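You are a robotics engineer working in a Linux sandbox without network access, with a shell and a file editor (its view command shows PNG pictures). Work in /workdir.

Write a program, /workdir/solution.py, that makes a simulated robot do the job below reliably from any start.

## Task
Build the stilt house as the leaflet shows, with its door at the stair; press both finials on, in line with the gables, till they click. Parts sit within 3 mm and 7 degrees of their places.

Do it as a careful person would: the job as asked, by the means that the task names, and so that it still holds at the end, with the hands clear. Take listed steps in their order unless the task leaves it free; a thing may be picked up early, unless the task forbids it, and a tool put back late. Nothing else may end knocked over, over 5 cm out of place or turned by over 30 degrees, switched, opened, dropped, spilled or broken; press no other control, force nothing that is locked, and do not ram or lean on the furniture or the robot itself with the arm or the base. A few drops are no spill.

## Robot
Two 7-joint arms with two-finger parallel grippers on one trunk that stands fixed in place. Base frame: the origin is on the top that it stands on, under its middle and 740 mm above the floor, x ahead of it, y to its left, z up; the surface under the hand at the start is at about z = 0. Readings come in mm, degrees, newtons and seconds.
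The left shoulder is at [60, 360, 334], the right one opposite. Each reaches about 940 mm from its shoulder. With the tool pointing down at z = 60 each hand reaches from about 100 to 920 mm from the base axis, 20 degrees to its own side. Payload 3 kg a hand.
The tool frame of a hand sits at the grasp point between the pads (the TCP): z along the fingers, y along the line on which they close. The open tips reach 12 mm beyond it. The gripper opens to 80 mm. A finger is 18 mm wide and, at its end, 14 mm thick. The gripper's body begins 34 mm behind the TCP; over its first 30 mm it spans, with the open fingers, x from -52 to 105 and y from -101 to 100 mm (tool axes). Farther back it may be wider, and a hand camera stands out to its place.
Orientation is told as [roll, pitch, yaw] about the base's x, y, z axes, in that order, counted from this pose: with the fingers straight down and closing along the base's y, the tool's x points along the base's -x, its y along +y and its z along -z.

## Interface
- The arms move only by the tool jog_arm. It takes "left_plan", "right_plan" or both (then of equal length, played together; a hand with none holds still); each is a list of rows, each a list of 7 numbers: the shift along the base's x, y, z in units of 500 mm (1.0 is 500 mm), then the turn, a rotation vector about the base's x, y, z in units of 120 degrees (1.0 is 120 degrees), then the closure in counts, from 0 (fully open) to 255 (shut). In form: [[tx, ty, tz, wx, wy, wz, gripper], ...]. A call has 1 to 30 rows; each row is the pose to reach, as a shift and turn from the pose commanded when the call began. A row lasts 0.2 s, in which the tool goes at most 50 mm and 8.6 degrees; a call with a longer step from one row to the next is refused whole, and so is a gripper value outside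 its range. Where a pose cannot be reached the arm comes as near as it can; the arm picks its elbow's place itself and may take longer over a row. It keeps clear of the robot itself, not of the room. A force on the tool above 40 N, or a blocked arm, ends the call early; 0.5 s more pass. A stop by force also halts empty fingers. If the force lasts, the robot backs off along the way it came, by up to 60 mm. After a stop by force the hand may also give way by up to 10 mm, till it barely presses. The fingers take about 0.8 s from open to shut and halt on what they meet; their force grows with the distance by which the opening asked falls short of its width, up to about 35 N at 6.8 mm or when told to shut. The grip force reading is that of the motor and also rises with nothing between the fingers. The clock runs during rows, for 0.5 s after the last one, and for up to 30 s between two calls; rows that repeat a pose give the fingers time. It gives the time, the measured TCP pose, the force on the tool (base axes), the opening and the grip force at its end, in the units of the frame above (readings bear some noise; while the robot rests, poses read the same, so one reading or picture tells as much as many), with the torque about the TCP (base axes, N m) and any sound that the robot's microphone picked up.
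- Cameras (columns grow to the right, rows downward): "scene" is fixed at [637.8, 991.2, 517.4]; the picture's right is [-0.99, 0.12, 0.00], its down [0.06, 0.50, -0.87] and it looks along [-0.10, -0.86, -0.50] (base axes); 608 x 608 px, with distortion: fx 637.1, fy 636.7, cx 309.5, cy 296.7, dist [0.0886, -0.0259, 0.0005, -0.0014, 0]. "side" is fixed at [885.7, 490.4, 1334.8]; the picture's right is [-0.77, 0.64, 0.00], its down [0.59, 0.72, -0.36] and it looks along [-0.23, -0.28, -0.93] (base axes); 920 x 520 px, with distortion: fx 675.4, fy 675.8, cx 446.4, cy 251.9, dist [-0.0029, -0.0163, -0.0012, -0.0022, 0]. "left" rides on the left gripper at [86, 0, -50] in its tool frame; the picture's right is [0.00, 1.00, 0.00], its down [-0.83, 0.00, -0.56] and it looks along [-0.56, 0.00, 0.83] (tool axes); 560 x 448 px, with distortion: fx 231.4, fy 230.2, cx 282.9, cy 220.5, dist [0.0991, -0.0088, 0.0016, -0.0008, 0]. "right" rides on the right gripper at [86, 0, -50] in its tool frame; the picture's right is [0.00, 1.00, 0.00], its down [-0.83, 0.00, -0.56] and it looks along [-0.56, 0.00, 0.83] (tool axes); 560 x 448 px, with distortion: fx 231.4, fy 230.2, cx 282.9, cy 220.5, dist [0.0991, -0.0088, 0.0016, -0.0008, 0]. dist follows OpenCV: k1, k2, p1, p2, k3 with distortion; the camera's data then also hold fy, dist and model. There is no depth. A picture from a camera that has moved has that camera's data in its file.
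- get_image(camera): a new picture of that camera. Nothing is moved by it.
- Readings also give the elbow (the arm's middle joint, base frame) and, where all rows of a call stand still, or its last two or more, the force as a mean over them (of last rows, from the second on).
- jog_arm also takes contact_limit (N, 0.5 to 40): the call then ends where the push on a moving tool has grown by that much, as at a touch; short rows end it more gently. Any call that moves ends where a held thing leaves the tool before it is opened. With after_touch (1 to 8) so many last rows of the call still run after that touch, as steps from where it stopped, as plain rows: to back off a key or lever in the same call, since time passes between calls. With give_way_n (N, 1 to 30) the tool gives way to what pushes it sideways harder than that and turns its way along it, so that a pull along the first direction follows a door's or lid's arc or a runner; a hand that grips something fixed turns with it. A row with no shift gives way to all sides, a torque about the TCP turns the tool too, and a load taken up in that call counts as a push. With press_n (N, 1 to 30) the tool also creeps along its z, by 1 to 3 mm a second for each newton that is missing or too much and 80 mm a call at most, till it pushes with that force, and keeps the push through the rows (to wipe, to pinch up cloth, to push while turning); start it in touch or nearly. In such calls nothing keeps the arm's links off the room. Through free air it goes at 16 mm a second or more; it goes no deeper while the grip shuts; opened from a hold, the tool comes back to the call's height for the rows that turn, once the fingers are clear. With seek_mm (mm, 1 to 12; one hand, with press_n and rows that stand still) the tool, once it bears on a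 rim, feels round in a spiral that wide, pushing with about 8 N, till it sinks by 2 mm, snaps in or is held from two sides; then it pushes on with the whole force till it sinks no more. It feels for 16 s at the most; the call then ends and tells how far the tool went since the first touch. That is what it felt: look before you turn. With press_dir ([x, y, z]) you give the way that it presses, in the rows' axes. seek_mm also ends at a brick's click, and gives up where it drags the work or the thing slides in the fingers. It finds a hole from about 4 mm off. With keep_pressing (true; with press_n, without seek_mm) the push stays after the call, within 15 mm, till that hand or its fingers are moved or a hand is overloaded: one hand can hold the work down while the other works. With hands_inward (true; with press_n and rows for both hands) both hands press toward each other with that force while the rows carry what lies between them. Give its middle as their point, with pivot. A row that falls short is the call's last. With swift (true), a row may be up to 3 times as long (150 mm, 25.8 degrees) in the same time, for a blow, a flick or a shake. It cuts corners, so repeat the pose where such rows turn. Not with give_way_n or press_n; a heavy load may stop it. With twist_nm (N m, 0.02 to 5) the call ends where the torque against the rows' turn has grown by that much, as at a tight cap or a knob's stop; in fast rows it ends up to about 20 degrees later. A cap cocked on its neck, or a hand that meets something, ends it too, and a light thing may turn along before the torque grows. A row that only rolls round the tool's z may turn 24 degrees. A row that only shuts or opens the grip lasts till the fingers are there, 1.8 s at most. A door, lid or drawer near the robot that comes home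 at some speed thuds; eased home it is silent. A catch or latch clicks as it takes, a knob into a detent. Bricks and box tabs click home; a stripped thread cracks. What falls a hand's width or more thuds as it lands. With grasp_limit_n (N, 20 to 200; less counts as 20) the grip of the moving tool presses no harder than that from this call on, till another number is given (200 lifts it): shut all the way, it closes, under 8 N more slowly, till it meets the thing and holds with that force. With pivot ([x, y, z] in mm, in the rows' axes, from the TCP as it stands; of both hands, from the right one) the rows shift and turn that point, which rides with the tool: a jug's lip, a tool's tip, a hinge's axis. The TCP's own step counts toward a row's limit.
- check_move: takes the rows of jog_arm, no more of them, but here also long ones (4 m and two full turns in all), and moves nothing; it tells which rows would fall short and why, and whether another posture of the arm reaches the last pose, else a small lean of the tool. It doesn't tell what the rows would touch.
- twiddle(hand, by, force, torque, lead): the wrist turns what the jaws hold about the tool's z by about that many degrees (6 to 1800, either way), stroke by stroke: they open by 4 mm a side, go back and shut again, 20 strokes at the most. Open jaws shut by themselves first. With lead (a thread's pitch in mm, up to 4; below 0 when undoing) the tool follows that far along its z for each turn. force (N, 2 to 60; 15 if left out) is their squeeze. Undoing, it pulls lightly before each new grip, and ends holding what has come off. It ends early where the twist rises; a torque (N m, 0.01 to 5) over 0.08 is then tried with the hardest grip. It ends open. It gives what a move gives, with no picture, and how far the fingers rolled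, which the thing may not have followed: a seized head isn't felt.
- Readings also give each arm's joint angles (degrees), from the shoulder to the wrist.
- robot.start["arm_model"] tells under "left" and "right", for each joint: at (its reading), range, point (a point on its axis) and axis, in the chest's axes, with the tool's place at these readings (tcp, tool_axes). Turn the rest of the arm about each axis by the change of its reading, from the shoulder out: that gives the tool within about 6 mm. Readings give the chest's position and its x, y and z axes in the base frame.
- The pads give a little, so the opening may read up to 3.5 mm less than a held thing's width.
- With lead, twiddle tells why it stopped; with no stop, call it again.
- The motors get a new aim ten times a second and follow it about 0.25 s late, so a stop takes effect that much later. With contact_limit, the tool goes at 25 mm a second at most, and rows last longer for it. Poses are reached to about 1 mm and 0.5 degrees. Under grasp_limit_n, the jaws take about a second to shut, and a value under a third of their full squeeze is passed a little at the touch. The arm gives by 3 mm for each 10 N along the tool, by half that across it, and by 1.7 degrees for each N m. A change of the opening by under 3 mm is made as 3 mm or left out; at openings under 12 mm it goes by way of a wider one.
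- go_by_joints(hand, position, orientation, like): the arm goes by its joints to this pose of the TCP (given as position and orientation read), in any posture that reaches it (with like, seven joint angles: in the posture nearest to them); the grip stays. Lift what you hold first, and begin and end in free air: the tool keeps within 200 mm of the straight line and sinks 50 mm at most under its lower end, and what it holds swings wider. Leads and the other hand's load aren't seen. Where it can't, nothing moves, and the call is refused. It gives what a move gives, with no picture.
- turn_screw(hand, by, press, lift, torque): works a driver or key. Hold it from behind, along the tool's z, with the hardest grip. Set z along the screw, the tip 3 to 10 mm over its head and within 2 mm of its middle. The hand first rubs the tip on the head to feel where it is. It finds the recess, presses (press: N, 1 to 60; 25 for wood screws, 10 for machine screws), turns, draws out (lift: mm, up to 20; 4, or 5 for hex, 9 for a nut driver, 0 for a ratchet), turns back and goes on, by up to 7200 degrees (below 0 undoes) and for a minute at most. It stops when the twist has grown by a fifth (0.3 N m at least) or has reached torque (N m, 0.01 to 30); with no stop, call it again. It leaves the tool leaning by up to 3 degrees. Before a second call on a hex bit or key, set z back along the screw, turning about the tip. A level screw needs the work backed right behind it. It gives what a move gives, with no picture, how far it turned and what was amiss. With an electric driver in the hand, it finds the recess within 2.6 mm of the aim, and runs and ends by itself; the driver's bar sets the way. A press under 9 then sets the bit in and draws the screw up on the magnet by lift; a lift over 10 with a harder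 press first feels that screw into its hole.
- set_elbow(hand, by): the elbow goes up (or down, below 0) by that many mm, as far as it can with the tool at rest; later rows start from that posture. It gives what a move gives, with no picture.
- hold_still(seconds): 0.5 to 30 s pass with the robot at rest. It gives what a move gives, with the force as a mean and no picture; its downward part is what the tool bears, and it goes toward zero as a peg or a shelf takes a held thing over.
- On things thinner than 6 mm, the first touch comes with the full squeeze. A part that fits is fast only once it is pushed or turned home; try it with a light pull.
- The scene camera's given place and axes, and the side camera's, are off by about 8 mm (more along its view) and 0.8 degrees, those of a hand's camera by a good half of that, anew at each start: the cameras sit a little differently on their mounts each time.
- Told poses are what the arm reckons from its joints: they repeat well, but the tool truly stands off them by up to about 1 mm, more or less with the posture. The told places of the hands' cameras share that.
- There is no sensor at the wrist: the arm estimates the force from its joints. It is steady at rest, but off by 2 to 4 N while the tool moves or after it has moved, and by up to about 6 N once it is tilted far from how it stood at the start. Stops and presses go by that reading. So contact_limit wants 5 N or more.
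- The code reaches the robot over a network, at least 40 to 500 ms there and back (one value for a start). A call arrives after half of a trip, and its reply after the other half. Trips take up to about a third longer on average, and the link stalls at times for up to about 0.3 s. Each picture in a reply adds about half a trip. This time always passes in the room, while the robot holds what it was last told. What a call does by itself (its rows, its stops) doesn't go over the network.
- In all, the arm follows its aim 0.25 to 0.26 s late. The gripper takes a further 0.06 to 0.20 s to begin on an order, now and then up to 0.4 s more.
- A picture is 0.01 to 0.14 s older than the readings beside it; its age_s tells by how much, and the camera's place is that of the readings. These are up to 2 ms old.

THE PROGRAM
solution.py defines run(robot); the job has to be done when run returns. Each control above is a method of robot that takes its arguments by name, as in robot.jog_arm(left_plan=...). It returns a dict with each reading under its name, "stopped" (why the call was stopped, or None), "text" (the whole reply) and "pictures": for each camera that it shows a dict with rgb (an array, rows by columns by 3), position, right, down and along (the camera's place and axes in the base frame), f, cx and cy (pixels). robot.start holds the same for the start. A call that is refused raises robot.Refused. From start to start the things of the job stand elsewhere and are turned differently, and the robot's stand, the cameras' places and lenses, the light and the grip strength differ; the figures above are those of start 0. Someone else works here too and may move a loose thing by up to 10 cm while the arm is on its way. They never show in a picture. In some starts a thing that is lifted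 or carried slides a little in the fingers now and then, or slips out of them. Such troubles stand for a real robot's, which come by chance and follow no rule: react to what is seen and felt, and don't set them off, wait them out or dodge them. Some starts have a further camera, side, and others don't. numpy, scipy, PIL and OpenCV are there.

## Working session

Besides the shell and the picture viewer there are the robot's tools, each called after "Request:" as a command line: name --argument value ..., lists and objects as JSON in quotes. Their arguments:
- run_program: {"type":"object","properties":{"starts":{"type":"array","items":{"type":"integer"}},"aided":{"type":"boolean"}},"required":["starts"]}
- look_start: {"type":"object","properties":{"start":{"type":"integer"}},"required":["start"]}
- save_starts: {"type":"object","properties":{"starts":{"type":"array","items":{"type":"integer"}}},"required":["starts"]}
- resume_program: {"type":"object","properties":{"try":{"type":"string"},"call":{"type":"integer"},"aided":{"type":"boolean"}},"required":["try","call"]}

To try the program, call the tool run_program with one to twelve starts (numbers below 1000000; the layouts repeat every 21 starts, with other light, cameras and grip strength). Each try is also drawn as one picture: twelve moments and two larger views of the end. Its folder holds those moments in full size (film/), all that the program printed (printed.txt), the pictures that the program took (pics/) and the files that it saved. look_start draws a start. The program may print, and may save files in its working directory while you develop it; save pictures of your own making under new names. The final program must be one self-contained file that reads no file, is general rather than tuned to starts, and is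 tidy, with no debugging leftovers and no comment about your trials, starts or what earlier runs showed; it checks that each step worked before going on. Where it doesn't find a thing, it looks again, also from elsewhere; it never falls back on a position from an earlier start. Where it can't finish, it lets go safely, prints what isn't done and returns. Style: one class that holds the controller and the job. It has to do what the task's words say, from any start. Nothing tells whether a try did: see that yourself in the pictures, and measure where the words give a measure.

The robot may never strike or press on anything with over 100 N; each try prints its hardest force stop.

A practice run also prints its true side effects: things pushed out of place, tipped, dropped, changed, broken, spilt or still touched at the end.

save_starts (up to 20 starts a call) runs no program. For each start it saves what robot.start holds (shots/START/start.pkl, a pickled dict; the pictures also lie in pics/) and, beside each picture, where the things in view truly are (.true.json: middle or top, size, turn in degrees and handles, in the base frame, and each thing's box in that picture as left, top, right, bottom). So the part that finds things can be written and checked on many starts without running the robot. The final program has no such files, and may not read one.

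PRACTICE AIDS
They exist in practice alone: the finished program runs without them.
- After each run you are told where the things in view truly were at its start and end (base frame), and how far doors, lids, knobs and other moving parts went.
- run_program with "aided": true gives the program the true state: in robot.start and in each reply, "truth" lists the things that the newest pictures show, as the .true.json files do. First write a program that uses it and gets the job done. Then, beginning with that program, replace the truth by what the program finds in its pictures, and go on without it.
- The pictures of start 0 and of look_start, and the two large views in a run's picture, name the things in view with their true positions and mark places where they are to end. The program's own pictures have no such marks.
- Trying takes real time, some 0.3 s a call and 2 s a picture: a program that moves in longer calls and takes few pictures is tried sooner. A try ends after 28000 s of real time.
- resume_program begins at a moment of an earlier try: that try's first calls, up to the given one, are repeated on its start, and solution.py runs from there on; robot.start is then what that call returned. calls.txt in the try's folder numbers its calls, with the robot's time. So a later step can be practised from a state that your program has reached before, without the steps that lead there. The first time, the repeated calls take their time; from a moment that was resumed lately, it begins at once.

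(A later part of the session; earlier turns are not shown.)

View /workdir/v/a.png

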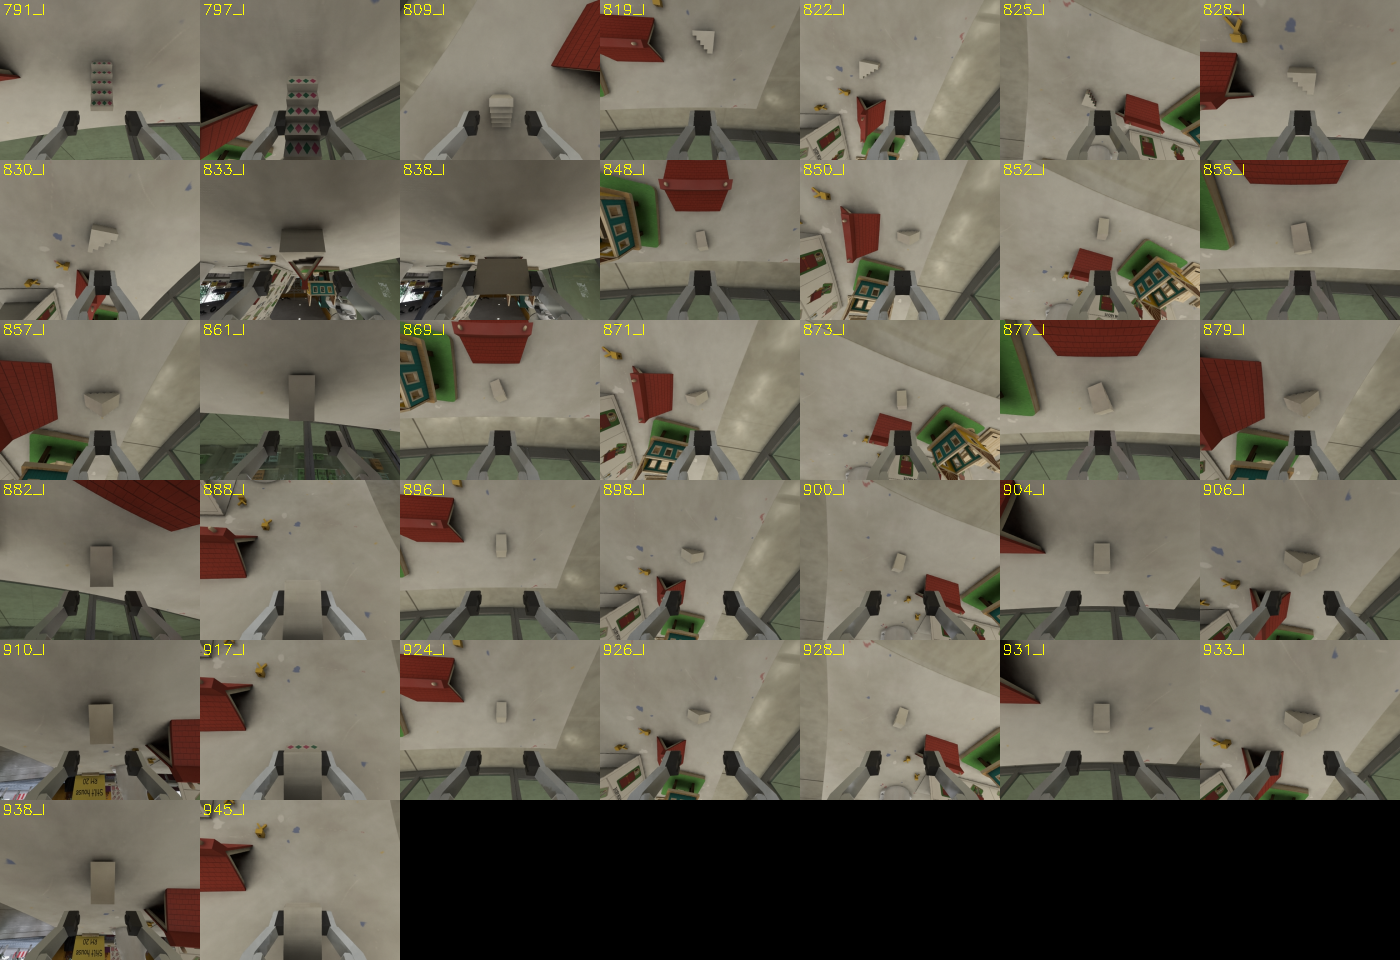

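```bash
cd /workdir; cat dev/fake.py | cut -c1-260; grep -n "def jar_shape" -A14 src/p2_shapes.py; grep -n "def make_shape" -A28 src/p2_shapes.py
```

```text
"""kinematic stand-in: plans the whole job on a saved layout without pictures"""
import sys; sys.path.insert(0,'/workdir/dev'); sys.path.insert(0,'/tmp')
from off import *
from scipy.spatial import ConvexHull
from scipy.spatial.transform import Rotation
import json,traceback
def layout(s):
    th={}
    for f in sum([glob.glob(f'/workdir/shots/{k}/pics/*.true.json') for k in (s+21,s)],[]):
        for t in json.load(open(f))['things']:
            key=[k for k in th if k[0]==t['name'] and norm(np.subtract(k[1],t['centre']))<10]
            th[key[0] if key else (t['name'],tuple(t['centre']))]=t
    b=B(NS(Refused=KeyError,start=pickle.load(open(f'/workdir/shots/{s}/start.pkl','rb')))); b.things=[true_thing(b,t) for t in th.values()]
    for h,a in b.arms.items(): b.make_view(a,b.robot.start['pictures'][h])
    P=np.vstack([b.carry(t.pose,t.shape.corners)[:,:2] for t in b.things]); b.table=P.min(0),P.max(0)
    for r in b.RACKS: b.add_rack(r)
    if not any(t.kind=='leaflet' for t in b.things): b.things.append(b.make_thing('leaflet',b.pose(*({10:((230,62,0),(0,0,4))}.get(s) or ((225,50,0),(0,0,0))))))
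    b.board=b.of_kind('board')[0]
    return b
def faked(b,log):
    b.rowcount=0
    def jog(arm,poses,**k):
        b.rowcount+=len(poses)+3
        st=b.follow(arm,poses)
        if st is None: log.append(f'!reach {arm.name}'); return False
        if poses: arm.tool,arm.joints=poses[-1],st[-1].joints
        arm.opening=80*(1-arm.closure/255) if arm.closure<255 else arm.width if arm.load else b.width
        if arm.load: arm.load.pose=arm.tool@arm.grasp
        g=b.gap_between(arm,b.other(arm))
        if g<5 and not b.passing: log.append(f'!arms {g:.0f}')
        if k.get('press_n',0)>3: b.clicked=True
        return True
    b.jog=jog
    def cp(arm,j): arm.joints=j; b.rowcount+=13; b.resets+=1; return True
    b.change_posture=cp; b.resets=0
    park=b.park; b.parks=0
    def pk(arm,*o): b.parks+=1; return park(arm,*o)
    b.park=pk
    def look(arm): arm.view=b.changed(b.imagined_view(arm,b.other(arm)),tool=arm.tool); return arm.view
    b.look=look; b.fit=lambda *a,**k:None; b.merit=lambda *a,**k:0.9; b.search_about=lambda *a,**k:0.9; b.take_stock=lambda:None
    grip=b.grip; close=b.close_on
    def co(arm,t,g,poses): b.width=g.width; return close(arm,t,g,poses)
    b.close_on=co; ho=b.hand_over
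    def h(plan): log.append(f'PASS {plan.first.arm.name[0]} w{plan.first.grasp.width}>{plan.second.grasp.width} leans {b.lean(plan.giving.near.tool,(0,0,-1)):.0f}/{b.lean(plan.taking.near.tool,(0,0,-1)):.0f}'); b.passing=True; ho(plan); b.passing=False
    b.hand_over=h; b.passing=False
    def seek(t): log.append('SEEK'); t.pose=t.last; return []
    b.seek=seek; miss=b.miss
    def m(t): t.last=t.pose; miss(t)
    b.miss=m; b.check_things=lambda *a:None
    def g(t,p):
        grip(t,p); a,c=p.pick.low,p.place.low
        log.append(f"{t.kind[:4]} {p.arm.name[0]} {b.lean(a.tool,(0,0,-1)):.0f}/{b.lean(c.tool,(0,0,-1)):.0f} c{p.cost:.0f}"+''.join(f' g{x:.0f}' for x in [min(b.hand_gap(e.tool,e.opening,b.standing(t)) for e in(a,c))] if x<8))
    b.grip=g
    lower=b.lower
    def l(arm,goal,entry):
        if len(b.free_spots(arm.load))>=0: log[-1]+=' v%d/%d'%tuple(b.visible_edges(a.view,arm.load,b.things)[3].sum() for a in(arm,b.other(arm)))
        return lower(arm,goal,entry)
    b.lower=l
    pd=b.put_down
    def p(plan): pd(plan); log[-1]+=f' ASIDE'
    b.put_down=p
if __name__=='__main__':
    for s in map(int,sys.argv[1:]):
        b=layout(s); log=[]; faked(b,log); t0=time.time()
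        try: b.build(); b.clear_hands()
        except Exception as e: log.append('FAIL '+(str(e) if isinstance(e,RuntimeError) else traceback.format_exc()))
        print(s,f'{time.time()-t0:.0f}s {b.rowcount*.2:.0f}s r{b.resets} p{b.parks}','; '.join(l for l in log if not (l[:6] in('stil r','gabl r','floo l','roof l','wind r','door r') and ' g' not in l and '/0 ' not in l[-6:]+' ' and 'ASIDE' not in l)),flush=Tru
183:    def jar_shape(self):
184-        profiles = ([(9.6, 0), (9.6, 5)], [(9.6, 5), (14.5, 16), (14.5, 23.5), (9.1, 30)],
185-                    [(9.1, 30), (10.6, 33)])
186-        return self.make_shape([self.turned(profile) for profile in profiles],
187-                               lambda _, normal: "clay" if abs(normal[2]) < 0.9 else "any",
188-                               self.on_top([self.oval(0, 0, 8)], 33), colour="clay", symmetry=24,
189-                               pinches=[((0, 0, 20), (x, y, 0), 29, (0, 5, 8))
190-                                        for x, y in self.oval(0, 0, 1, 24)[:12]]
191-                               + [((0, 0, 16.5), (0, 0, 1), 33, (3,))])
192-
193-    def stair_shape(self):
194-        heights = 15 + 10.5 * np.arange(5)
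195-        solids = [self.prism(self.rectangle(0, 10.8 * (k - 2), 32, 10.8), 0, height)
196-                  for k, height in enumerate(heights)]
197-        return self.make_shape(solids, lambda _, normal: "grey" if normal[1] > -0.5 else "any",
3:    def make_shape(self, solids, paint, lines=(), step=1.5, symmetry=1, hooks=(), **facts):
4-        """Samples the edges and the skin of a union of convex solids.
5-
6-        paint names the colour at a point with a normal; lines are outlines on the faces,
7-        each with its face's normal; hooks are the places of windows along x. The facts are kept
8-        with the shape: its main colour, and its pinches. A pinch is a point, the line along which
9-        the fingers close on it, the width there, how far the tool may stay back, and any extra cost.
10-        """
11-        hulls = [ConvexHull(corners) for corners in solids]
12-        planes = [np.unique(hull.equations.round(4), axis=0) for hull in hulls]
13-        edges, skin = [], []
14-        for index, hull in enumerate(hulls):
15-            others = planes[:index] + planes[index + 1:]
16-            edges.append(self.outer_edges(hull, others, step))
17-            skin.append(self.outer_skin(hull, others, 2 * step))
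18-        for outline, normal in lines:
19-            ends = np.roll(outline, -1, axis=0) if len(outline) > 2 else outline[1:]
20-            edges += [self.edge_samples(a, b, normal, normal, step) for a, b in zip(outline, ends)]
21-        edges, skin = (self.random.permutation(np.vstack(rows)) for rows in (edges, skin))
22-        colours = np.array([self.COLOURS.index(paint(row[:3], row[3:])) for row in skin])
23-        painted = np.nonzero(colours)[0]
24-        ranks = [np.count_nonzero(colours[:k] == colours[k]) for k in painted]
25-        spots = painted[np.argsort(ranks, kind="stable")]
26-        corners = np.vstack(solids)
27-        low, high = corners.min(axis=0), corners.max(axis=0)
28-        return Record(planes=planes, edges=edges, skin=skin[spots], colours=colours[spots], corners=corners,
29-                      cloud=np.float32(np.vstack([corners, edges[:, :3], skin[:, :3]]).T.copy()),
30-                      middle=(low + high) / 2, half=(high - low) / 2, radius=norm(high - low) / 2,
31-                      step=step, hooks=hooks, grasps=None, grasp_step=10,
--
78:    def make_shapes(self):
79-        return {"board": self.board_shape(), "stilt": self.stilt_shape(),
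80-                "floor": self.floor_shape(), "window wall": self.wall_shape(door=False),
81-                "door wall": self.wall_shape(door=True), "gable": self.gable_shape(),
82-                "jar": self.jar_shape(), "stair": self.stair_shape(), "roof": self.roof_shape(),
83-                "finial": self.finial_shape(), "leaflet": self.leaflet_shape(),
84-                "stilt rack": self.rack_shape(178, 30, 18), "wall rack": self.rack_shape(197, 104, 16)}
85-
86-    def rack_shape(self, length, width, height):
87-        solids = [self.prism(self.rectangle(0, 0, length, width), 4, height),
88-                  self.prism(self.rectangle(0, 0, length + 20, width + 20), 0, 4)]
89-        return self.make_shape(solids, lambda *_: "pale", step=2)
90-
91-    def on_top(self, outlines, height, up=1.0):
92-        """Lines on a level face."""
93-        return [(self.on_plane(outline, height), np.array([0, 0, up])) for outline in outlines]
94-
95-    def on_both_faces(self, outlines):
96-        """Lines on both faces of a wall or a gable."""
97-        return [(self.on_plane(outline, 2.5 * side, 1), np.array([0, side, 0.0]))
98-                for outline in outlines for side in (-1, 1)]
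99-
100-    def board_shape(self):
101-        holes = [self.rectangle(x, y, 12.4, 12.4) for x in (-44, 44) for y in (2, 44)]
102-        yard = self.oval(15.3, -60.9, (53.3, 30.5), 48)
103-        marks = [self.rectangle(0, -53.5, 33, 55), self.oval(47, -62, 10.4, 24)]
104-        marks += [np.array(pair) for pair in zip(yard, np.roll(yard, -1, axis=0))
105-                  if abs(pair[0][0] + pair[1][0]) > 36 or pair[0][1] < -60]
106-
```

```bash
cd /workdir/dev; cat ed.py; python - <<'E'
from ed import *
sub('p92','''        """A move that turns a small part which is upside down half way back, onto a side; or None."""
        sides = [self.pose(turn=tilt * axis) for tilt in (-72, 72, -105, 105) for axis in np.eye(3)[:2]
                 if thing.shape.radius < self.SMALL and self.lean(thing.pose) > max(99, abs(tilt) + 20)]
''','''        """A move that turns a small part which is upside down as far back as can be done; or None."""
        sides = [self.pose(turn=way * tilt * axis)
                 for tilt in (25, 45, 72, 105) for way in (1, -1) for axis in np.eye(3)[:2]
                 if thing.shape.radius < self.SMALL and self.lean(thing.pose) > max(99, tilt + 20)]
''')
sub('p92','"had to be laid on its side"','"had to be tipped over"')
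sub('p92','seat.mishaps > 11','seat.mishaps > 19')
s=open('fake.py').read()
s=s.replace("    def seek(t): log.append('SEEK'); t.pose=t.last; return []","    def seek(t): log.append('SEEK'); t.pose=toppled(b,t,t.last); return []")
s=s.replace("def faked(b,log):","""def toppled(b,t,T):
    if t.kind not in('stair','jar') or b.lowest(b.changed(t,pose=T))>5: return T
    c=np.array([0,6.3,21] if t.kind=='stair' else [0,0,17.]); P=t.shape.corners-c; R=T[:3,:3].copy()
    for k in range(900):
        Q=P@R.T; v=Q[Q[:,2].argmin()]; ax=np.cross(v,(0,0,1.))
        if norm(ax)>1e-6: R=Rotation.from_rotvec(ax/norm(ax)*(0.01 if k<600 else 0.001)).as_matrix()@R
    N=np.eye(4); N[:3,:3]=R; N[:3,3]=b.carry(T,c)-R@c
    return b.raised(N,-b.lowest(b.changed(t,pose=N)))
def faked(b,log):""")
open('fake.py','w').write(s)
E
cd ..; dev/build.sh dev ""; cd dev; cat > t20.py <<'E'
"""t20.py seeds: stair on its steps / side / back, jar upside down"""
from fake2 import *
for a in map(int,sys.argv[1:]):
    kind=os.environ.get('KIND','stair') if (os:=__import__('os')) else 0
    b=fallen(a,[kind]); t=[t for t in b.things if t.astray and not t.seat][0]
    if b.lowest(t)>3: print(a,'skip'); continue
    m=b.middle(t); T=b.spun(a*77)@b.pose(turn=eval(os.environ.get('TURN','(136,0,0)'))); t.pose=T; T=b.moved(T,(*(m-b.middle(t))[:2],-b.lowest(t))); t.pose=toppled(b,t,T)
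    pt=b.plan_tumble
    def tum(x):
        p=pt(x); print('   tumble',round(b.lean(x.pose)),'->',p and round(b.lean(p.pose)),p and round(b.lean(toppled(b,x,p.pose))),file=sys.stderr); return p
    b.plan_tumble=tum
    recover(b,a)
E
export OMP_NUM_THREADS=1 OPENBLAS_NUM_THREADS=1; seq 1 10 | timeout 550 xargs -P2 -n1 python t20.py 2>&1 | cut -c1-220
```

```text
def sub(f,a,b):
    import glob
    f=glob.glob(f'/workdir/src/{f}*')[0] if '/' not in f else f
    s=open(f).read(); assert s.count(a)==1,(f,a,s.count(a)); open(f,'w').write(s.replace(a,b))
def method(f,name,new):
    """replaces a whole method (or deletes it)"""
    import glob,re
    f=glob.glob(f'/workdir/src/{f}*')[0]; s=open(f).read()
    m=re.search(r'(    @staticmethod\n)?    def '+name+r'\(.*?(?=\n    (def |@|# ---)|\n\ndef |\Z)',s,re.S); assert m,name
    new=new.strip('\n'); open(f,'w').write(s[:m.start()]+(new+'\n'+s[m.end():] if new else s[m.end()+1:]))
1 skip
   tumble 136 -> None None
   tumble 136 -> None None
   tumble 136 -> None None
   tumble 136 -> None None
   tumble 136 -> None None
   tumble 136 -> None None
   tumble 136 -> None None
   tumble 136 -> None None
   tumble 136 -> None None
   tumble 136 -> None None
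   tumble 136 -> None None
   tumble 136 -> None None
3 stair [378. 464.   9.] up[-0.0, 0.7, -0.7] FAIL the stair cannot be gripped 112s fini l 10/10 c42; NEIGH
4 skip
   tumble 136 -> 105 136
   tumble 136 -> 45 0
5 stair [511. 456.   9.] up[-0.0, 0.7, -0.7] ok 5s stai l 14/45 c63 g6; stai l 16/75 c96; stai l 30/30 c82 g4
6 skip
   tumble 136 -> None None
   tumble 136 -> None None
   tumble 136 -> 45 0
7 stair [593. 220.   9.] up[-0.0, 0.7, -0.7] ok 15s stai l 15/15 c198 g8; stai l 16/75 c98; stai l 0/0 c1; stai l 30/30 c81 g4
8 skip
9 skip
10 skip
2 stair [629. 386.   9.] up[-0.0, 0.7, -0.7] FAIL the stair cannot be gripped 148s fini l 0/0 c7; NEIGH; fini l 10/10 c46; NEIGH
```

```bash
cd /workdir/dev; python - <<'E'
from ed import *
sub('p2','''                               + [((0, 0, 10), (0, 1, 0), 54, (10, 16)),
''','''                               + [((0, 11, 17), (1, 0, 0), 32, (0, 6), 30),
                                  ((0, 0, 10), (0, 1, 0), 54, (10, 16)),
''')
E
cd ..; dev/build.sh dev ""; cd dev; export OMP_NUM_THREADS=1 OPENBLAS_NUM_THREADS=1; (echo 2 3 5 7; seq 11 30) | tr ' ' '\n' | timeout 570 xargs -P2 -n1 python t20.py 2>&1 | grep -v skip | uniq -c | cut -c1-220
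```

```text
     12    tumble 136 -> None None
      1 3 stair [378. 464.   9.] up[-0.0, 0.7, -0.7] FAIL the stair cannot be gripped 106s fini l 10/10 c42; NEIGH
      1 5 stair [511. 456.   9.] up[-0.0, 0.7, -0.7] ok 2s stai l 14/14 c50; PASS l w32>32 leans 90/90
      1    tumble 136 -> None None
      1 7 stair [593. 220.   9.] up[-0.0, 0.7, -0.7] ok 4s stai l 15/15 c198 g8; stai l 14/14 c49; PASS l w32>32 leans 90/90; !reach left; !reach left
      1 11 stair [421. 492.   9.] up[-0.0, 0.7, -0.7] ok 2s stai l 6/6 c38; PASS l w32>32 leans 90/90
      1    tumble 136 -> None None
      1 12 stair [689. 499.   9.] up[-0.0, 0.7, -0.7] ok 2s stai l 14/14 c50; PASS l w32>32 leans 90/90
      2    tumble 136 -> None None
      1 13 stair [412. 205.   9.] up[-0.0, 0.7, -0.7] ok 20s roof l 0/0 c1; NEIGH; stai l 0/0 c322 g5; stai l 24/24 c58; PASS l w32>32 leans 86/86
      1 14 stair [523.  15.   9.] up[-0.0, 0.7, -0.7] ok 2s stai r 6/6 c94 g2; PASS r w32>32 leans 90/90
      1 2 stair [629. 386.   9.] up[-0.0, 0.7, -0.7] FAIL the stair cannot be gripped 146s fini l 0/0 c7; NEIGH; fini l 10/10 c46; NEIGH
      1    tumble 136 -> None None
      1 18 stair [423. 364.   9.] up[-0.0, 0.7, -0.7] ok 2s stai l 14/14 c49; PASS l w32>32 leans 90/90
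      1 16 stair [550. 351.   9.] up[-0.0, 0.7, -0.7] ok 5s stai l 15/15 c152 g8; stai l 6/6 c38; PASS l w32>32 leans 86/86
      1    tumble 136 -> None None
      1 20 stair [662. 266.   9.] up[-0.0, 0.7, -0.7] ok 2s stai l 14/14 c49; PASS l w32>32 leans 90/90
      2    tumble 136 -> None None
      1 23 stair [632. 246.   9.] up[-0.0, 0.7, -0.7] ok 8s stai l 15/15 c143; stai l 14/14 c49; PASS l w32>32 leans 86/86
      6    tumble 136 -> None None
      1 24 stair [491. 185.   9.] up[-0.0, 0.7, -0.7] FAIL the stair cannot be gripped 14s 
      1 25 stair [571. 374.   9.] up[-0.0, 0.7, -0.7] ok 3s stai l 14/14 c51; PASS l w32>32 leans 90/90
      1 27 stair [604. 290.   9.] up[-0.0, 0.7, -0.7] ok 4s stai l 6/6 c41; PASS l w32>32 leans 86/86
      1 29 stair [518. 507.   9.] up[-0.0, 0.7, -0.7] ok 2s stai l 6/6 c38; PASS l w32>32 leans 90/90
      1 30 stair [680. 300.   9.] up[-0.0, 0.7, -0.7] ok 6s stai l 4/4 c38; PASS l w32>32 leans 80/80
      4    tumble 136 -> None None
      1 22 stair [387. 317.   9.] up[-0.0, 0.7, -0.7] FAIL the stair cannot be gripped 230s fini l 10/10 c15; NEIGH; fini l 10/10 c46; NEIGH
```

```bash
cd /workdir/dev; cat > t21.py <<'E'
from fake2 import *
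import cv2,os
def top(b,th,size=380,span=420):
    im=np.full((size,size,3),255,np.uint8); m=b.middle(th)
    for t in sorted(b.things,key=lambda t:t is th):
        P=b.points(t); P=P[np.argsort(P[:,2])]
        for p in P:
            u,v=((p-m)[[1,0]]*-size/span+size/2).astype(int)
            if 0<=u<size and 0<=v<size: im[v,u]=(0,0,255) if t is th else (int(200-min(p[2],100)*2),)*3
    return im
ims=[]
for a in map(int,sys.argv[1:]):
    b=fallen(a,['stair']); t=[t for t in b.things if t.astray and not t.seat][0]
    m=b.middle(t); T=b.spun(a*77)@b.pose(turn=(136,0,0)); t.pose=T; T=b.moved(T,(*(m-b.middle(t))[:2],-b.lowest(t))); t.pose=toppled(b,t,T)
    print(a,[(o.kind,round(float(__import__('scipy').spatial.distance.cdist(b.points(o,3),b.points(t,3)).min()))) for o in b.standing(t) if norm(b.middle(o)-m)<170],b.has_headroom(t,t.pose))
    ims.append(top(b,t))
cv2.imwrite('/workdir/v/a.png',np.hstack(ims))
E
python t21.py 2 3 22 24
```

```text
2 [('roof', 30), ('finial', 89), ('finial', 0)] False
3 [('finial', 1)] False
22 [('roof', 1), ('finial', 102)] False
24 [('board', 1), ('stilt', 65), ('stilt', 26), ('stilt', 98), ('stilt', 68), ('floor', 40), ('window wall', 48), ('door wall', 104), ('gable', 100), ('gable', 52), ('finial', 52)] False
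```

View /workdir/v/a.png

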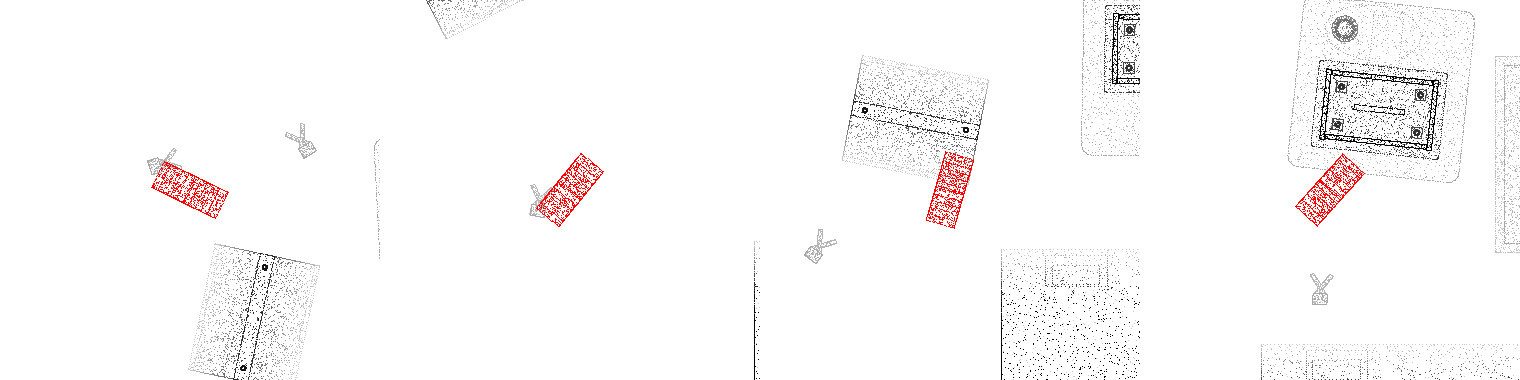

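```bash
cd /workdir; cut -c1-330 dev/logs.py; ls runs/037_start170 | head -40 | tr '\n' ' '; grep -n "^==" runs/037_start170/log.txt | tr '\n' ';' | cut -c1-700
```

```text
def _fill(s, seat, *a, **k): checkpoint(s, f'{s.robot.n}'); print(f'== {seat.kind} {seat.number} @call {s.robot.n} t={s.robot.clock:.0f}')
wrap('work_on', before=_fill)
def _find(s, r, c, kind, views, rests, near=None, level=True):
    print(f'{kind[:6]} {r[1]:.2f}', r[0] and s.middle(r[0]).round().astype(int), end='; ') if not near else print(f'   find level={level} {r[1]:.2f}', r[0] and (s.middle(r[0]).round(), r[0].pose[:3, 2].round(2).tolist()))
wrap('find', _find)
wrap('take_stock', lambda s, r, c: print('\neyes', *[dd(s, np.eye(4), a.eye) for a in s.arms.values()]))
wrap('search_about', lambda s, r, *a, **k: setattr(s, 'm', r))
wrap('approach', before=lambda s, r: print(' plan', f'{r.arm.name} c{r.cost:.0f} w{r.grasp.width} lean {s.lean(r.pick.low.tool,(0,0,-1)):.0f}/{s.lean(r.place.low.tool,(0,0,-1)):.0f} open {r.pick.low.opening:.0f}/{r.place.low.opening:.0f}'))
wrap('confirm', lambda s, r, c, t, *a: print(f' [{s.robot.n}] confirm m{s.m:.2f}', dd(s, c, t.pose)), lambda s, t, *a: t.pose)
def _load(s, r, c, arm, views, base=None):
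    m = s.m; s.merit(arm.load, views); print(f' [{s.robot.n}] load m{m:.2f}/{s.m:.2f} s{r[1]:.0f}', dd(s, c[0], arm.grasp), 'base', base and dd(s, c[1], base.pose), 'vis', [int(s.visible_edges(v, arm.load, s.things)[3].sum()) for v in views])
wrap('measure_load', _load, lambda s, arm, views, base=None: (arm.grasp, base and base.pose))
wrap('lower', lambda s, r, c, arm, goal, *a: print(f' lower {r:.1f} F', arm.force, 'off', s.difference(goal, arm.tool @ arm.grasp)[0]))
wrap('rub_in', lambda s, r, c, arm, h, radius: print(f'  rub {radius} {h:.1f} -> {r:.1f}'))
wrap('put_down', lambda s, r, c, plan: print(' put down', plan.pose[:3, 3]))
wrap('check_seat', lambda s, r, c, arm, t: print(f' [{s.robot.n}] seat m{s.m:.2f}', dd(s, t.seat.base.pose @ t.seat.pose @ min(t.shape.twins, key=lambda w: abs(s.twist(t.seat.base.pose @ t.seat.pose @ w, t.pose))), t.pose)))
wrap('jog', lambda s, r, c, arm, poses, **k: k.get('press_n', 0) > 3 and print(f' press {k["press_n"]} F', arm.force, (arm.tool - c)[:3, 3], arm.opening, s.clicked, 'z %.1f' % c[2, 3]), lambda s, arm, *a, **k: arm.tool)
def _miss(s, t): print(f' [{s.robot.n}] MISS {t.kind} by {sys._getframe(2).f_code.co_name} m{getattr(s, "m", 0):.2f} at', s.middle(t), 'held' if s.holder(t) else '')
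wrap('miss', before=_miss)
wrap('find_missing', before=lambda s: s.missing and checkpoint(s, f'{s.robot.n}'))
wrap('best_place', lambda s, r, c, t, views, d: print(f'  [{s.robot.n}] best place {t.kind} m{r[1]:.2f} views {len(views)}', s.middle(r[0]), r[0].pose[:3, 2].round(2).tolist()))
wrap('inspect', before=lambda s: print(f'== inspect @call {s.robot.n} t={s.robot.clock:.0f}'))
wrap('check_things', before=lambda s, things, views: print('  check', *[f'{t.kind[:4]} {s.merit(t, views):.2f}/{sum(s.visible_edges(v, t, s.things)[3].sum() for v in views):.0f}' for t in things]))

def _arm_drop(s, r, c, t, plan):
    if not isinstance(s.robot, Rec): return
    if not hasattr(s, 'dice'): s.dice = np.random.default_rng(int(abs(s.start0['left_position'][0]) * 10) + globals().get('SEED', 0)); s.dropped = []
    s.robot.fuse = None
    if plan.grasp.width != 4 and s.dice.random() < globals().get('DROPS', {}).get(t.kind, 0) and len(s.dropped) < globals().get('MOST', 99) and (t.kind not in s.dropped or globals().get('AGAIN')):
        s.dropped.append(t.kind); s.robot.fuse = [plan.arm.name, s.dice.uniform(30, 300), plan.grasp.width]
wrap('grip', _arm_drop)
wrap('measure_roof', lambda s, r, c, *a: print('  roof slip', s.of_kind('roof')[0].seat and s.roof_slip()))

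wrap('hand_over', before=lambda s, p: print(f' [{s.robot.n}] hand over {p.first.arm.name} w{p.first.grasp.width:.0f} > w{p.second.grasp.width:.0f}'))
wrap('drag', before=lambda s, t, p: print('  hook z', p.pick.low.tool[2, 3]) or print(f' [{s.robot.n}] drag {t.kind} from', s.middle(t), 'by', (p.place.low.tool - p.pick.low.tool)[:3, 3]))
def go_on(s):
    s.things += s.missing; s.missing = []; s.seats = s.make_seats(); s.make_seats = lambda: s.seats
    for _ in range(globals().get('STEPS', 1)):
        seat = s.open_seats()[0]
        while any(x is seat for x in s.open_seats()): s.work_on(s.open_seats()[0])
calls.txt cp_100.pkl cp_122.pkl cp_160.pkl cp_185.pkl cp_210.pkl cp_232.pkl cp_252.pkl cp_265.pkl cp_279.pkl cp_300.pkl cp_315.pkl cp_34.pkl cp_340.pkl cp_384.pkl cp_409.pkl cp_423.pkl cp_434.pkl cp_454.pkl cp_476.pkl cp_492.pkl cp_513.pkl cp_529.pkl cp_552.pkl cp_57.pkl cp_67.pkl cp_79.pkl film film.png log.txt pics printed.txt replay.pkl solution.py 3:== stilt 0 @call 34 t=72;10:== stilt 1 @call 57 t=117;22:== stilt 1 @call 79 t=157;29:== stilt 2 @call 100 t=197;36:== stilt 3 @call 122 t=236;47:== floor 4 @call 160 t=307;54:== window wall 5 @call 185 t=354;61:== door wall 6 @call 210 t=397;68:== gable 7 @call 232 t=437;75:== gable 8 @call 252 t=472;84:== gable 8 @call 279 t=528;91:== jar 9 @call 300 t=567;111:== jar 9 @call 340 t=657;122:== stair 10 @call 384 t=755;129:== roof 11 @call 409 t=803;140:== roof 11 @call 434 t=852;147:== finial 12 @call 454 t=891;155:== finial 12 @call 476 t=926;165:== finial 13 @call 492 t=954;173:== finial 13 @call 513 t=992;181:== finial 13 @call 529 t=1019;187:== inspect @call 541 t=1033;
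```

```bash
cd /workdir; cat > /tmp/x.py <<'E'
RESUME='037_start170/cp_384'
def MAIN(s):
    s.seats = s.make_seats(); s.make_seats = lambda: s.seats
    t=s.of_kind('stair')[0]
    for turn in [(75,0,0)]:
        plan=s.plan_aside(t,s.pose(turn=turn)); s.lay_aside(t,plan); s.miss(t); s.find_missing()
        print('TEST stair lean',s.lean(t.pose),loud=True)
    go_on(s)
E
dev/build.sh dev /tmp/x.py
```

```text
(no output)
```

Request:
resume_program --try "037_start170" --call 384

```text
start 170: the program ran to its end; ended at 1223 s after 214 calls; force stops 0; side effects: none; picture: runs/040_start170/film.png
truly, at the start (base frame, mm): garden board middle [596.0, 83.0, 9.0], turned -177.0 degrees; stilt middle [592.0, -245.0, 42.0], turned 90.0 degrees; stilt middle [544.0, -245.0, 42.0], turned 90.0 degrees; stilt middle [496.0, -245.0, 42.0], turned 90.0 degrees; stilt middle [448.0, -245.0, 42.0], turned 90.0 degrees; house floor middle [454.0, 576.0, 18.0], turned -166.0 degrees; window wall middle [558.0, -110.0, 37.0], turned 90.0 degrees; door wall middle [613.0, -110.0, 37.0], turned 90.0 degrees; gable middle [503.0, -110.0, 58.0], turned 90.0 degrees; gable middle [448.0, -110.0, 58.0], turned 90.0 degrees; tiled stair middle [681.0, 505.0, 29.0], turned -171.0 degrees; model jar middle [328.0, 324.0, 17.0], turned -153.0 degrees; house roof middle [488.0, 315.0, 45.0], turned -12.0 degrees; crossed finial middle [683.0, 262.0, 8.0], turned 32.0 degrees; crossed finial middle [659.0, 414.0, 8.0], turned -72.0 degrees; leaflet middle [213.0, 33.0, 133.0], turned 94.0 degrees
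truly, at the end (base frame, mm): garden board middle [601.0, 89.0, 9.0], turned 178.0 degrees; stilt middle [644.0, 44.0, 42.0], turned 88.0 degrees; stilt middle [558.0, 88.0, 42.0], turned -2.0 degrees; stilt middle [556.0, 46.0, 42.0], turned 88.0 degrees; stilt middle [645.0, 85.0, 42.0], turned 178.0 degrees; house floor middle [601.0, 65.0, 84.0], turned 178.0 degrees; window wall middle [600.0, 30.0, 95.0], turned -2.0 degrees; door wall middle [603.0, 101.0, 95.0], turned -2.0 degrees; gable middle [661.0, 64.0, 116.0], turned 88.0 degrees; gable middle [542.0, 68.0, 116.0], turned 88.0 degrees; tiled stair middle [603.0, 142.0, 42.0], turned 178.0 degrees; model jar middle [557.0, 152.0, 30.0], turned -154.0 degrees; house roof middle [488.0, 316.0, 45.0], turned -12.0 degrees; crossed finial middle [683.0, 262.0, 8.0], turned 32.0 degrees; crossed finial middle [659.0, 414.0, 8.0], turned -72.0 degrees; leaflet middle [213.0, 33.0, 133.0], turned 94.0 degrees
TEST stair lean 135.81749115606033
Trying again: the stair does not go in.
Trying again: the stair does not go in.
END clock 1222 cpu 49 real 832 calls 214
MISHAPS [('stair', 2)] OPEN ['roof', 'finial', 'finial']
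```

```bash
cd /workdir; cut -c1-200 runs/040_start170/log.txt | head -120
```

```text
 plan left c60 w32 lean 40/35 open 52/48
 [6] confirm m0.55 [-0.1 -0.3  0.3] [-0.  0. -0.]
 [12] load m0.71/0.67 s1 [ 0.2  0.1 -1. ] [ 0.1 -0.4  0.1] base None vis [243]
   [14] jog_arm stopped=stopped in row 9 (left hand): the force on the tool changed by as much as was asked; the commanded pose now lies on the row's line, as far along as th
 lower 2.3 F [-0.7  1.7  2.1] off [0.8 0.5 2.4]
 put down [553.8 456.2  26.1]
 [16] MISS stair by MAIN m0.67 at [540.  480.   33.5] 
   find level=True 0.29 (array([542., 309.,  29.]), [0.0, -0.0, 1.0])
   find level=False 0.79 (array([540., 479.,  10.]), [-0.35, 0.6, -0.72])
  [24] best place stair m0.79 views 3 [540.5 479.5   9.6] [-0.35, 0.6, -0.72]
  [29] best place stair m0.79 views 5 [540.6 479.4   9.5] [-0.35, 0.6, -0.72]
  check roof 0.67/1254 fini 0.67/432
TEST stair lean 135.81749115606033
== stair 10 @call 29 t=808
 plan left c50 w32 lean 14/14 open 48/48
 [32] confirm m0.89 [0.1 0.2 0.5] [-0.   0.   0.1]
 [37] load m0.90/0.88 s1 [ 0.8  0.4 -0.3] [ 0.1 -0.8  0.4] base None vis [118]
 [37] hand over left w32 > w32
 [48] load m0.76/0.86 s2 [-0.6 -0.3  2.1] [ 0.   0.8 -0.3] base None vis [169, 112]
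 [55] load m0.83/0.88 s0 [ 0.1 -0.1 -0.2] [ 0.1 -0.2 -0.1] base None vis [228, 142]
 [64] load m0.66/0.69 s0 [0.2 0.2 0.3] [-0.   0.1 -0.2] base [ 0.1  0.  -0. ] [ 0.  -0.  -0.1] vis [228, 163]
 [67] load m0.57/0.53 s2 [0.9 0.4 0.6] [-0.3  0.9 -0.3] base [-0.  -0.1 -0.1] [ 0.  0. -0.] vis [84, 150]
   [69] jog_arm stopped=stopped in row 7 (right hand): the force on the tool changed by as much as was asked; the commanded pose now lies on the row's line, as far along as t
 lower 5.1 F [ 1.3 -1.1 -1.2] off [0.9 0.8 5.1]
  rub 2 5.1 -> 2.6
  rub 3.2 2.6 -> 2.1
 [76] load m0.52/0.55 s8 [7.3 1.6 1.7] [-0.4  4.5 -0.7] base [ 0.1 -0.  -0. ] [ 0.   0.  -0.1] vis [132, 141]
 [79] load m0.49/0.52 s1 [-0.7  0.3  0.4] [-0.1 -0.  -0.4] base [ 0.2 -0.   0. ] [ 0.  0. -0.] vis [140, 156]
   [81] jog_arm stopped=stopped in row 6 (right hand): the force on the tool changed by as much as was asked; the commanded pose now lies on the row's line, as far along as t
 lower 6.9 F [ 1.6 -1.4  0.1] off [0.3 0.7 6.9]
  rub 2 6.9 -> 2.3
  rub 3.2 2.3 -> 2.0
 [88] load m0.50/0.52 s2 [-0.2  0.1 -1.4] [-0.1 -0.6  0. ] base [ 0.2 -0.  -0.1] [-0.   0.  -0.3] vis [135, 152]
   [90] jog_arm stopped=stopped in row 7 (right hand): the force on the tool changed by as much as was asked; the commanded pose now lies on the row's line, as far along as t
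 lower 3.6 F [ 1.1 -1.5  0.9] off [-0.1  0.4  3.6]
   [92] jog_arm stopped=stopped in row 3 (right hand): the force on the tool changed by as much as was asked; the commanded pose now lies on the row's line, as far along as t
  rub 2 3.6 -> 3.2
   [94] jog_arm stopped=stopped in row 3 (right hand): the force on the tool changed by as much as was asked; the commanded pose now lies on the row's line, as far along as t
  rub 3.2 3.2 -> 3.1
 [97] load m0.46/0.50 s1 [-0.1 -0.1  0.3] [-0.2  0.1  0.1] base [ 0.2  0.  -0.1] [-0.   0.  -0.2] vis [141, 154]
   [99] jog_arm stopped=stopped in row 5 (right hand): the force on the tool changed by as much as was asked; the commanded pose now lies on the row's line, as far along as t
 lower 8.1 F [ 1.7 -0.6  0. ] off [0.  0.  8.1]
 [102] load m0.48/0.49 s1 [-0.9 -0.3 -0.5] [-0.3 -0.4  0.4] base [ 0.1  0.1 -0. ] [ 0.   0.  -0.1] vis [135, 148]
   [104] jog_arm stopped=stopped in row 7 (right hand): the force on the tool changed by as much as was asked; the commanded pose now lies on the row's line, as far along as t
 lower 3.9 F [ 2.1 -1.4  0.7] off [0.2 0.1 3.9]
   [106] jog_arm stopped=stopped in row 4 (right hand): the force on the tool changed by as much as was asked; the commanded pose now lies on the row's line, as far along as t
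  rub 2 3.9 -> 3.7
   [108] jog_arm stopped=stopped in row 3 (right hand): the force on the tool changed by as much as was asked; the commanded pose now lies on the row's line, as far along as t
  rub 3.2 3.7 -> 3.2
 [111] load m0.45/0.44 s1 [ 0.7 -0.   0.3] [-0.1  0.3  0.3] base [ 0.1  0.1 -0. ] [-0.   0.  -0.1] vis [136, 152]
   [113] jog_arm stopped=stopped in row 7 (right hand): the force on the tool changed by as much as was asked; the commanded pose now lies on the row's line, as far along as t
 lower 2.6 F [ 1.8  0.  -0.1] off [ 0.4 -0.6  2.6]
   [115] jog_arm stopped=stopped in row 3 (right hand): the force on the tool changed by as much as was asked; the commanded pose now lies on the row's line, as far along as t
  rub 2 2.6 -> 2.7
   [117] jog_arm stopped=stopped in row 3 (right hand): the force on the tool changed by as much as was asked; the commanded pose now lies on the row's line, as far along as t
  rub 3.2 2.7 -> 2.5
Trying again: the stair does not go in.
== stair 10 @call 118 t=1004
 [121] load m0.53/0.51 s4 [-3.3  0.3  1. ] [-0.7 -0.4 -0.4] base [ 1.5  1.  -0.2] [-0.  0. -0.] vis [225, 166]
 [124] load m0.46/0.48 s3 [ 2.4  1.1 -1.5] [-0.3 -0.1 -1. ] base [ 0.2 -0.1 -0.1] [ 0.  0. -0.] vis [138, 151]
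   [126] jog_arm stopped=stopped in row 6 (right hand): the force on the tool changed by as much as was asked; the commanded pose now lies on the row's line, as far along as t
 lower 6.0 F [ 3.  -0.3 -0.5] off [-0.2  0.   6. ]
   [128] jog_arm stopped=stopped in row 4 (right hand): the force on the tool changed by as much as was asked; the commanded pose now lies on the row's line, as far along as t
  rub 2 6.0 -> 3.2
  rub 3.2 3.2 -> 2.4
 [133] load m0.44/0.42 s1 [ 0.4 -0.6 -0.1] [0.7 0.  0.1] base [ 0.2  0.  -0.1] [ 0.  -0.  -0.4] vis [139, 152]
 lower 3.1 F [ 1.  -0.1  7.7] off [-0.   0.6  3.1]
  rub 2 3.1 -> 3.0
  rub 3.2 3.0 -> 3.1
 [142] load m0.45/0.49 s1 [-0.   0.2  0.2] [-0.2  0.1 -0.3] base [ 0.4  0.1 -0.1] [ 0.   0.  -0.4] vis [136, 153]
   [144] jog_arm stopped=stopped in row 6 (right hand): the force on the tool changed by as much as was asked; the commanded pose now lies on the row's line, as far along as t
 lower 6.8 F [ 3.2 -1.5  0.1] off [1.  0.7 6.8]
  rub 2 6.8 -> 2.9
   [148] jog_arm stopped=stopped in row 3 (right hand): the force on the tool changed by as much as was asked; the commanded pose now lies on the row's line, as far along as t
  rub 3.2 2.9 -> 2.9
 [151] load m0.39/0.41 s1 [ 0.8  0.1 -0.5] [ 0.2 -0.   0.1] base [ 0.4 -0.  -0.1] [-0.  -0.  -0.2] vis [140, 148]
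   [153] jog_arm stopped=stopped in row 6 (right hand): the force on the tool changed by as much as was asked; the commanded pose now lies on the row's line, as far along as t
 lower 8.1 F [2.4 0.  1. ] off [ 0.4 -0.6  8.1]
 [156] load m0.38/0.40 s1 [-0.9 -0.4 -0. ] [ 0.1 -0.2  0.4] base [ 0.4  0.  -0.1] [-0.  -0.  -0.3] vis [142, 151]
   [158] jog_arm stopped=stopped in row 7 (right hand): the force on the tool changed by as much as was asked; the commanded pose now lies on the row's line, as far along as t
 lower 3.9 F [ 1.7 -1.9  1.2] off [ 0.3 -0.5  3.9]
   [160] jog_arm stopped=stopped in row 3 (right hand): the force on the tool changed by as much as was asked; the commanded pose now lies on the row's line, as far along as t
  rub 2 3.9 -> 3.4
   [162] jog_arm stopped=stopped in row 3 (right hand): the force on the tool changed by as much as was asked; the commanded pose now lies on the row's line, as far along as t
  rub 3.2 3.4 -> 3.1
 [165] load m0.40/0.42 s1 [0.8 0.3 0.2] [0.1 0.3 0.1] base [ 0.3  0.1 -0.1] [-0.  -0.  -0.2] vis [134, 150]
   [167] jog_arm stopped=stopped in row 7 (right hand): the force on the tool changed by as much as was asked; the commanded pose now lies on the row's line, as far along as t
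 lower 3.6 F [ 2.3 -0.4  0.2] off [0.4 0.7 3.6]
   [169] jog_arm stopped=stopped in row 3 (right hand): the force on the tool changed by as much as was asked; the commanded pose now lies on the row's line, as far along as t
  rub 2 3.6 -> 3.4
   [171] jog_arm stopped=stopped in row 3 (right hand): the force on the tool changed by as much as was asked; the commanded pose now lies on the row's line, as far along as t
  rub 3.2 3.4 -> 3.4
Trying again: the stair does not go in.
== stair 10 @call 172 t=1118
 [176] load m0.66/0.61 s4 [-2.9 -0.   1.3] [-0.4 -0.1 -1. ] base None vis [224]
   [178] jog_arm stopped=stopped in row 9 (right hand): the force on the tool changed by as much as was asked; the commanded pose now lies on the row's line, as far along as t
 lower 3.0 F [ 2.9 -1.   0.4] off [ 0.2 -0.2  3.1]
 put down [ 360. -210.    0.]
 plan left c99 w32 lean 30/30 open 52/42
 [188] confirm m0.69 [ 2.9 -3.9  0.6] [-0.  -0.  -1.4]
 [201] load m0.70/0.72 s2 [-0.6  1.2 -0.2] [ 0.1 -0.1  0.2] base [0.2 0.9 0.3] [-0.   0.1 -0.4] vis [258, 111]
 [204] load m0.61/0.60 s1 [ 0.7 -0.2 -0.5] [0.1 0.5 0.1] base [0.7 0.5 0.2] [-0.  -0.  -0.4] vis [247, 69]
   [206] jog_arm stopped=stopped in row 6 (left hand): the force on the tool changed by as much as was asked; the commanded pose now lies on the row's line, as far along as th
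 lower 4.6 F [1.1 1.3 1.2] off [ 0.2 -0.5  4.6]
   [208] jog_arm stopped=stopped in row 4 (left hand): the force on the tool changed by as much as was asked; the commanded pose now lies on the row's line, as far along as th
  rub 2 4.6 -> 4.7
  rub 3.2 4.7 -> 0.1
 [214] seat m0.80 [0.4 0.3 0.4] [-0.6 -0.   0.1]
END clock 1222 cpu 49 real 832 calls 214
MISHAPS [('stair', 2)] OPEN ['roof', 'finial', 'finial']
```

```bash
cd /workdir/dev; python sn.py 040_start170:64 040_start170:67 040_start170:76 040_start170:124 2>&1 | tail -3; python calls.py 040_start170 68 74 | cut -c1-200
```

```text
68 jog_ r 2 {'contact_limit': 12} t901 [593.7 132.   62.9] [-1. 19. 92.] F [1.7 0.2 0.6] w31.4 g24  
69 jog_ r 7 {'contact_limit': 8} t903 [594.9 132.7  61.1] [-0. 19. 92.] F [ 1.3 -1.1 -1.2] w31.4 g24 stopped in row 7 (right hand): the force on the tool changed by as muc 
70 jog_ r 20 {'press_n': 2, 'press_dir': [0, 0, -1]} t908 [594.  132.5  60. ] [-0. 19. 92.] F [ 2.4 -1.1  2.6] w31.4 g24  
71 jog_ r 4 {'contact_limit': 8} t909 [595.  132.1  58.6] [-0. 19. 92.] F [-0.1 -3.3  7.6] w31.4 g24  
72 jog_ r 20 {'press_n': 2, 'press_dir': [0, 0, -1]} t914 [594.6 131.9  58.1] [-0. 19. 92.] F [ 1.3 -0.9 -0.9] w31.4 g24  
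73 jog_ r 2 {'contact_limit': 8} t915 [594.8 132.   58.1] [-0. 19. 92.] F [ 0.2 -3.   5.6] w31.4 g24  
74 jog_ r 1 {'contact_limit': 12} t916 [593.1 131.8  65.4] [-0. 19. 92.] F [ 2.1 -0.7 -1.9] w31.4 g24  
```

View /workdir/v/a.png

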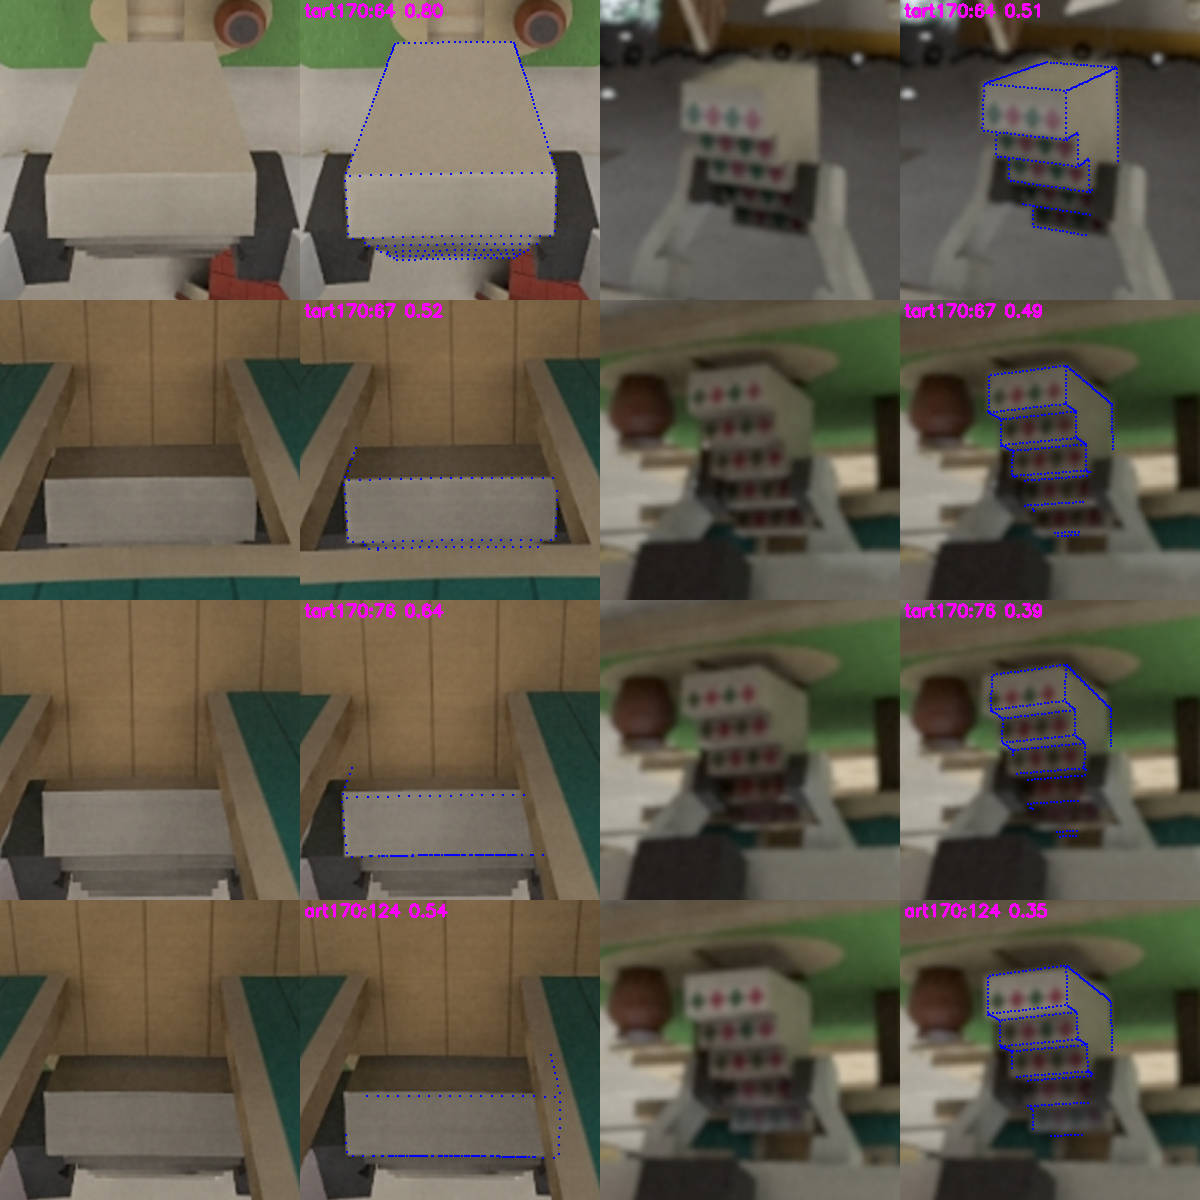

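```bash
cd /workdir
dev/build.sh dev ""
```

```text
(no output)
```

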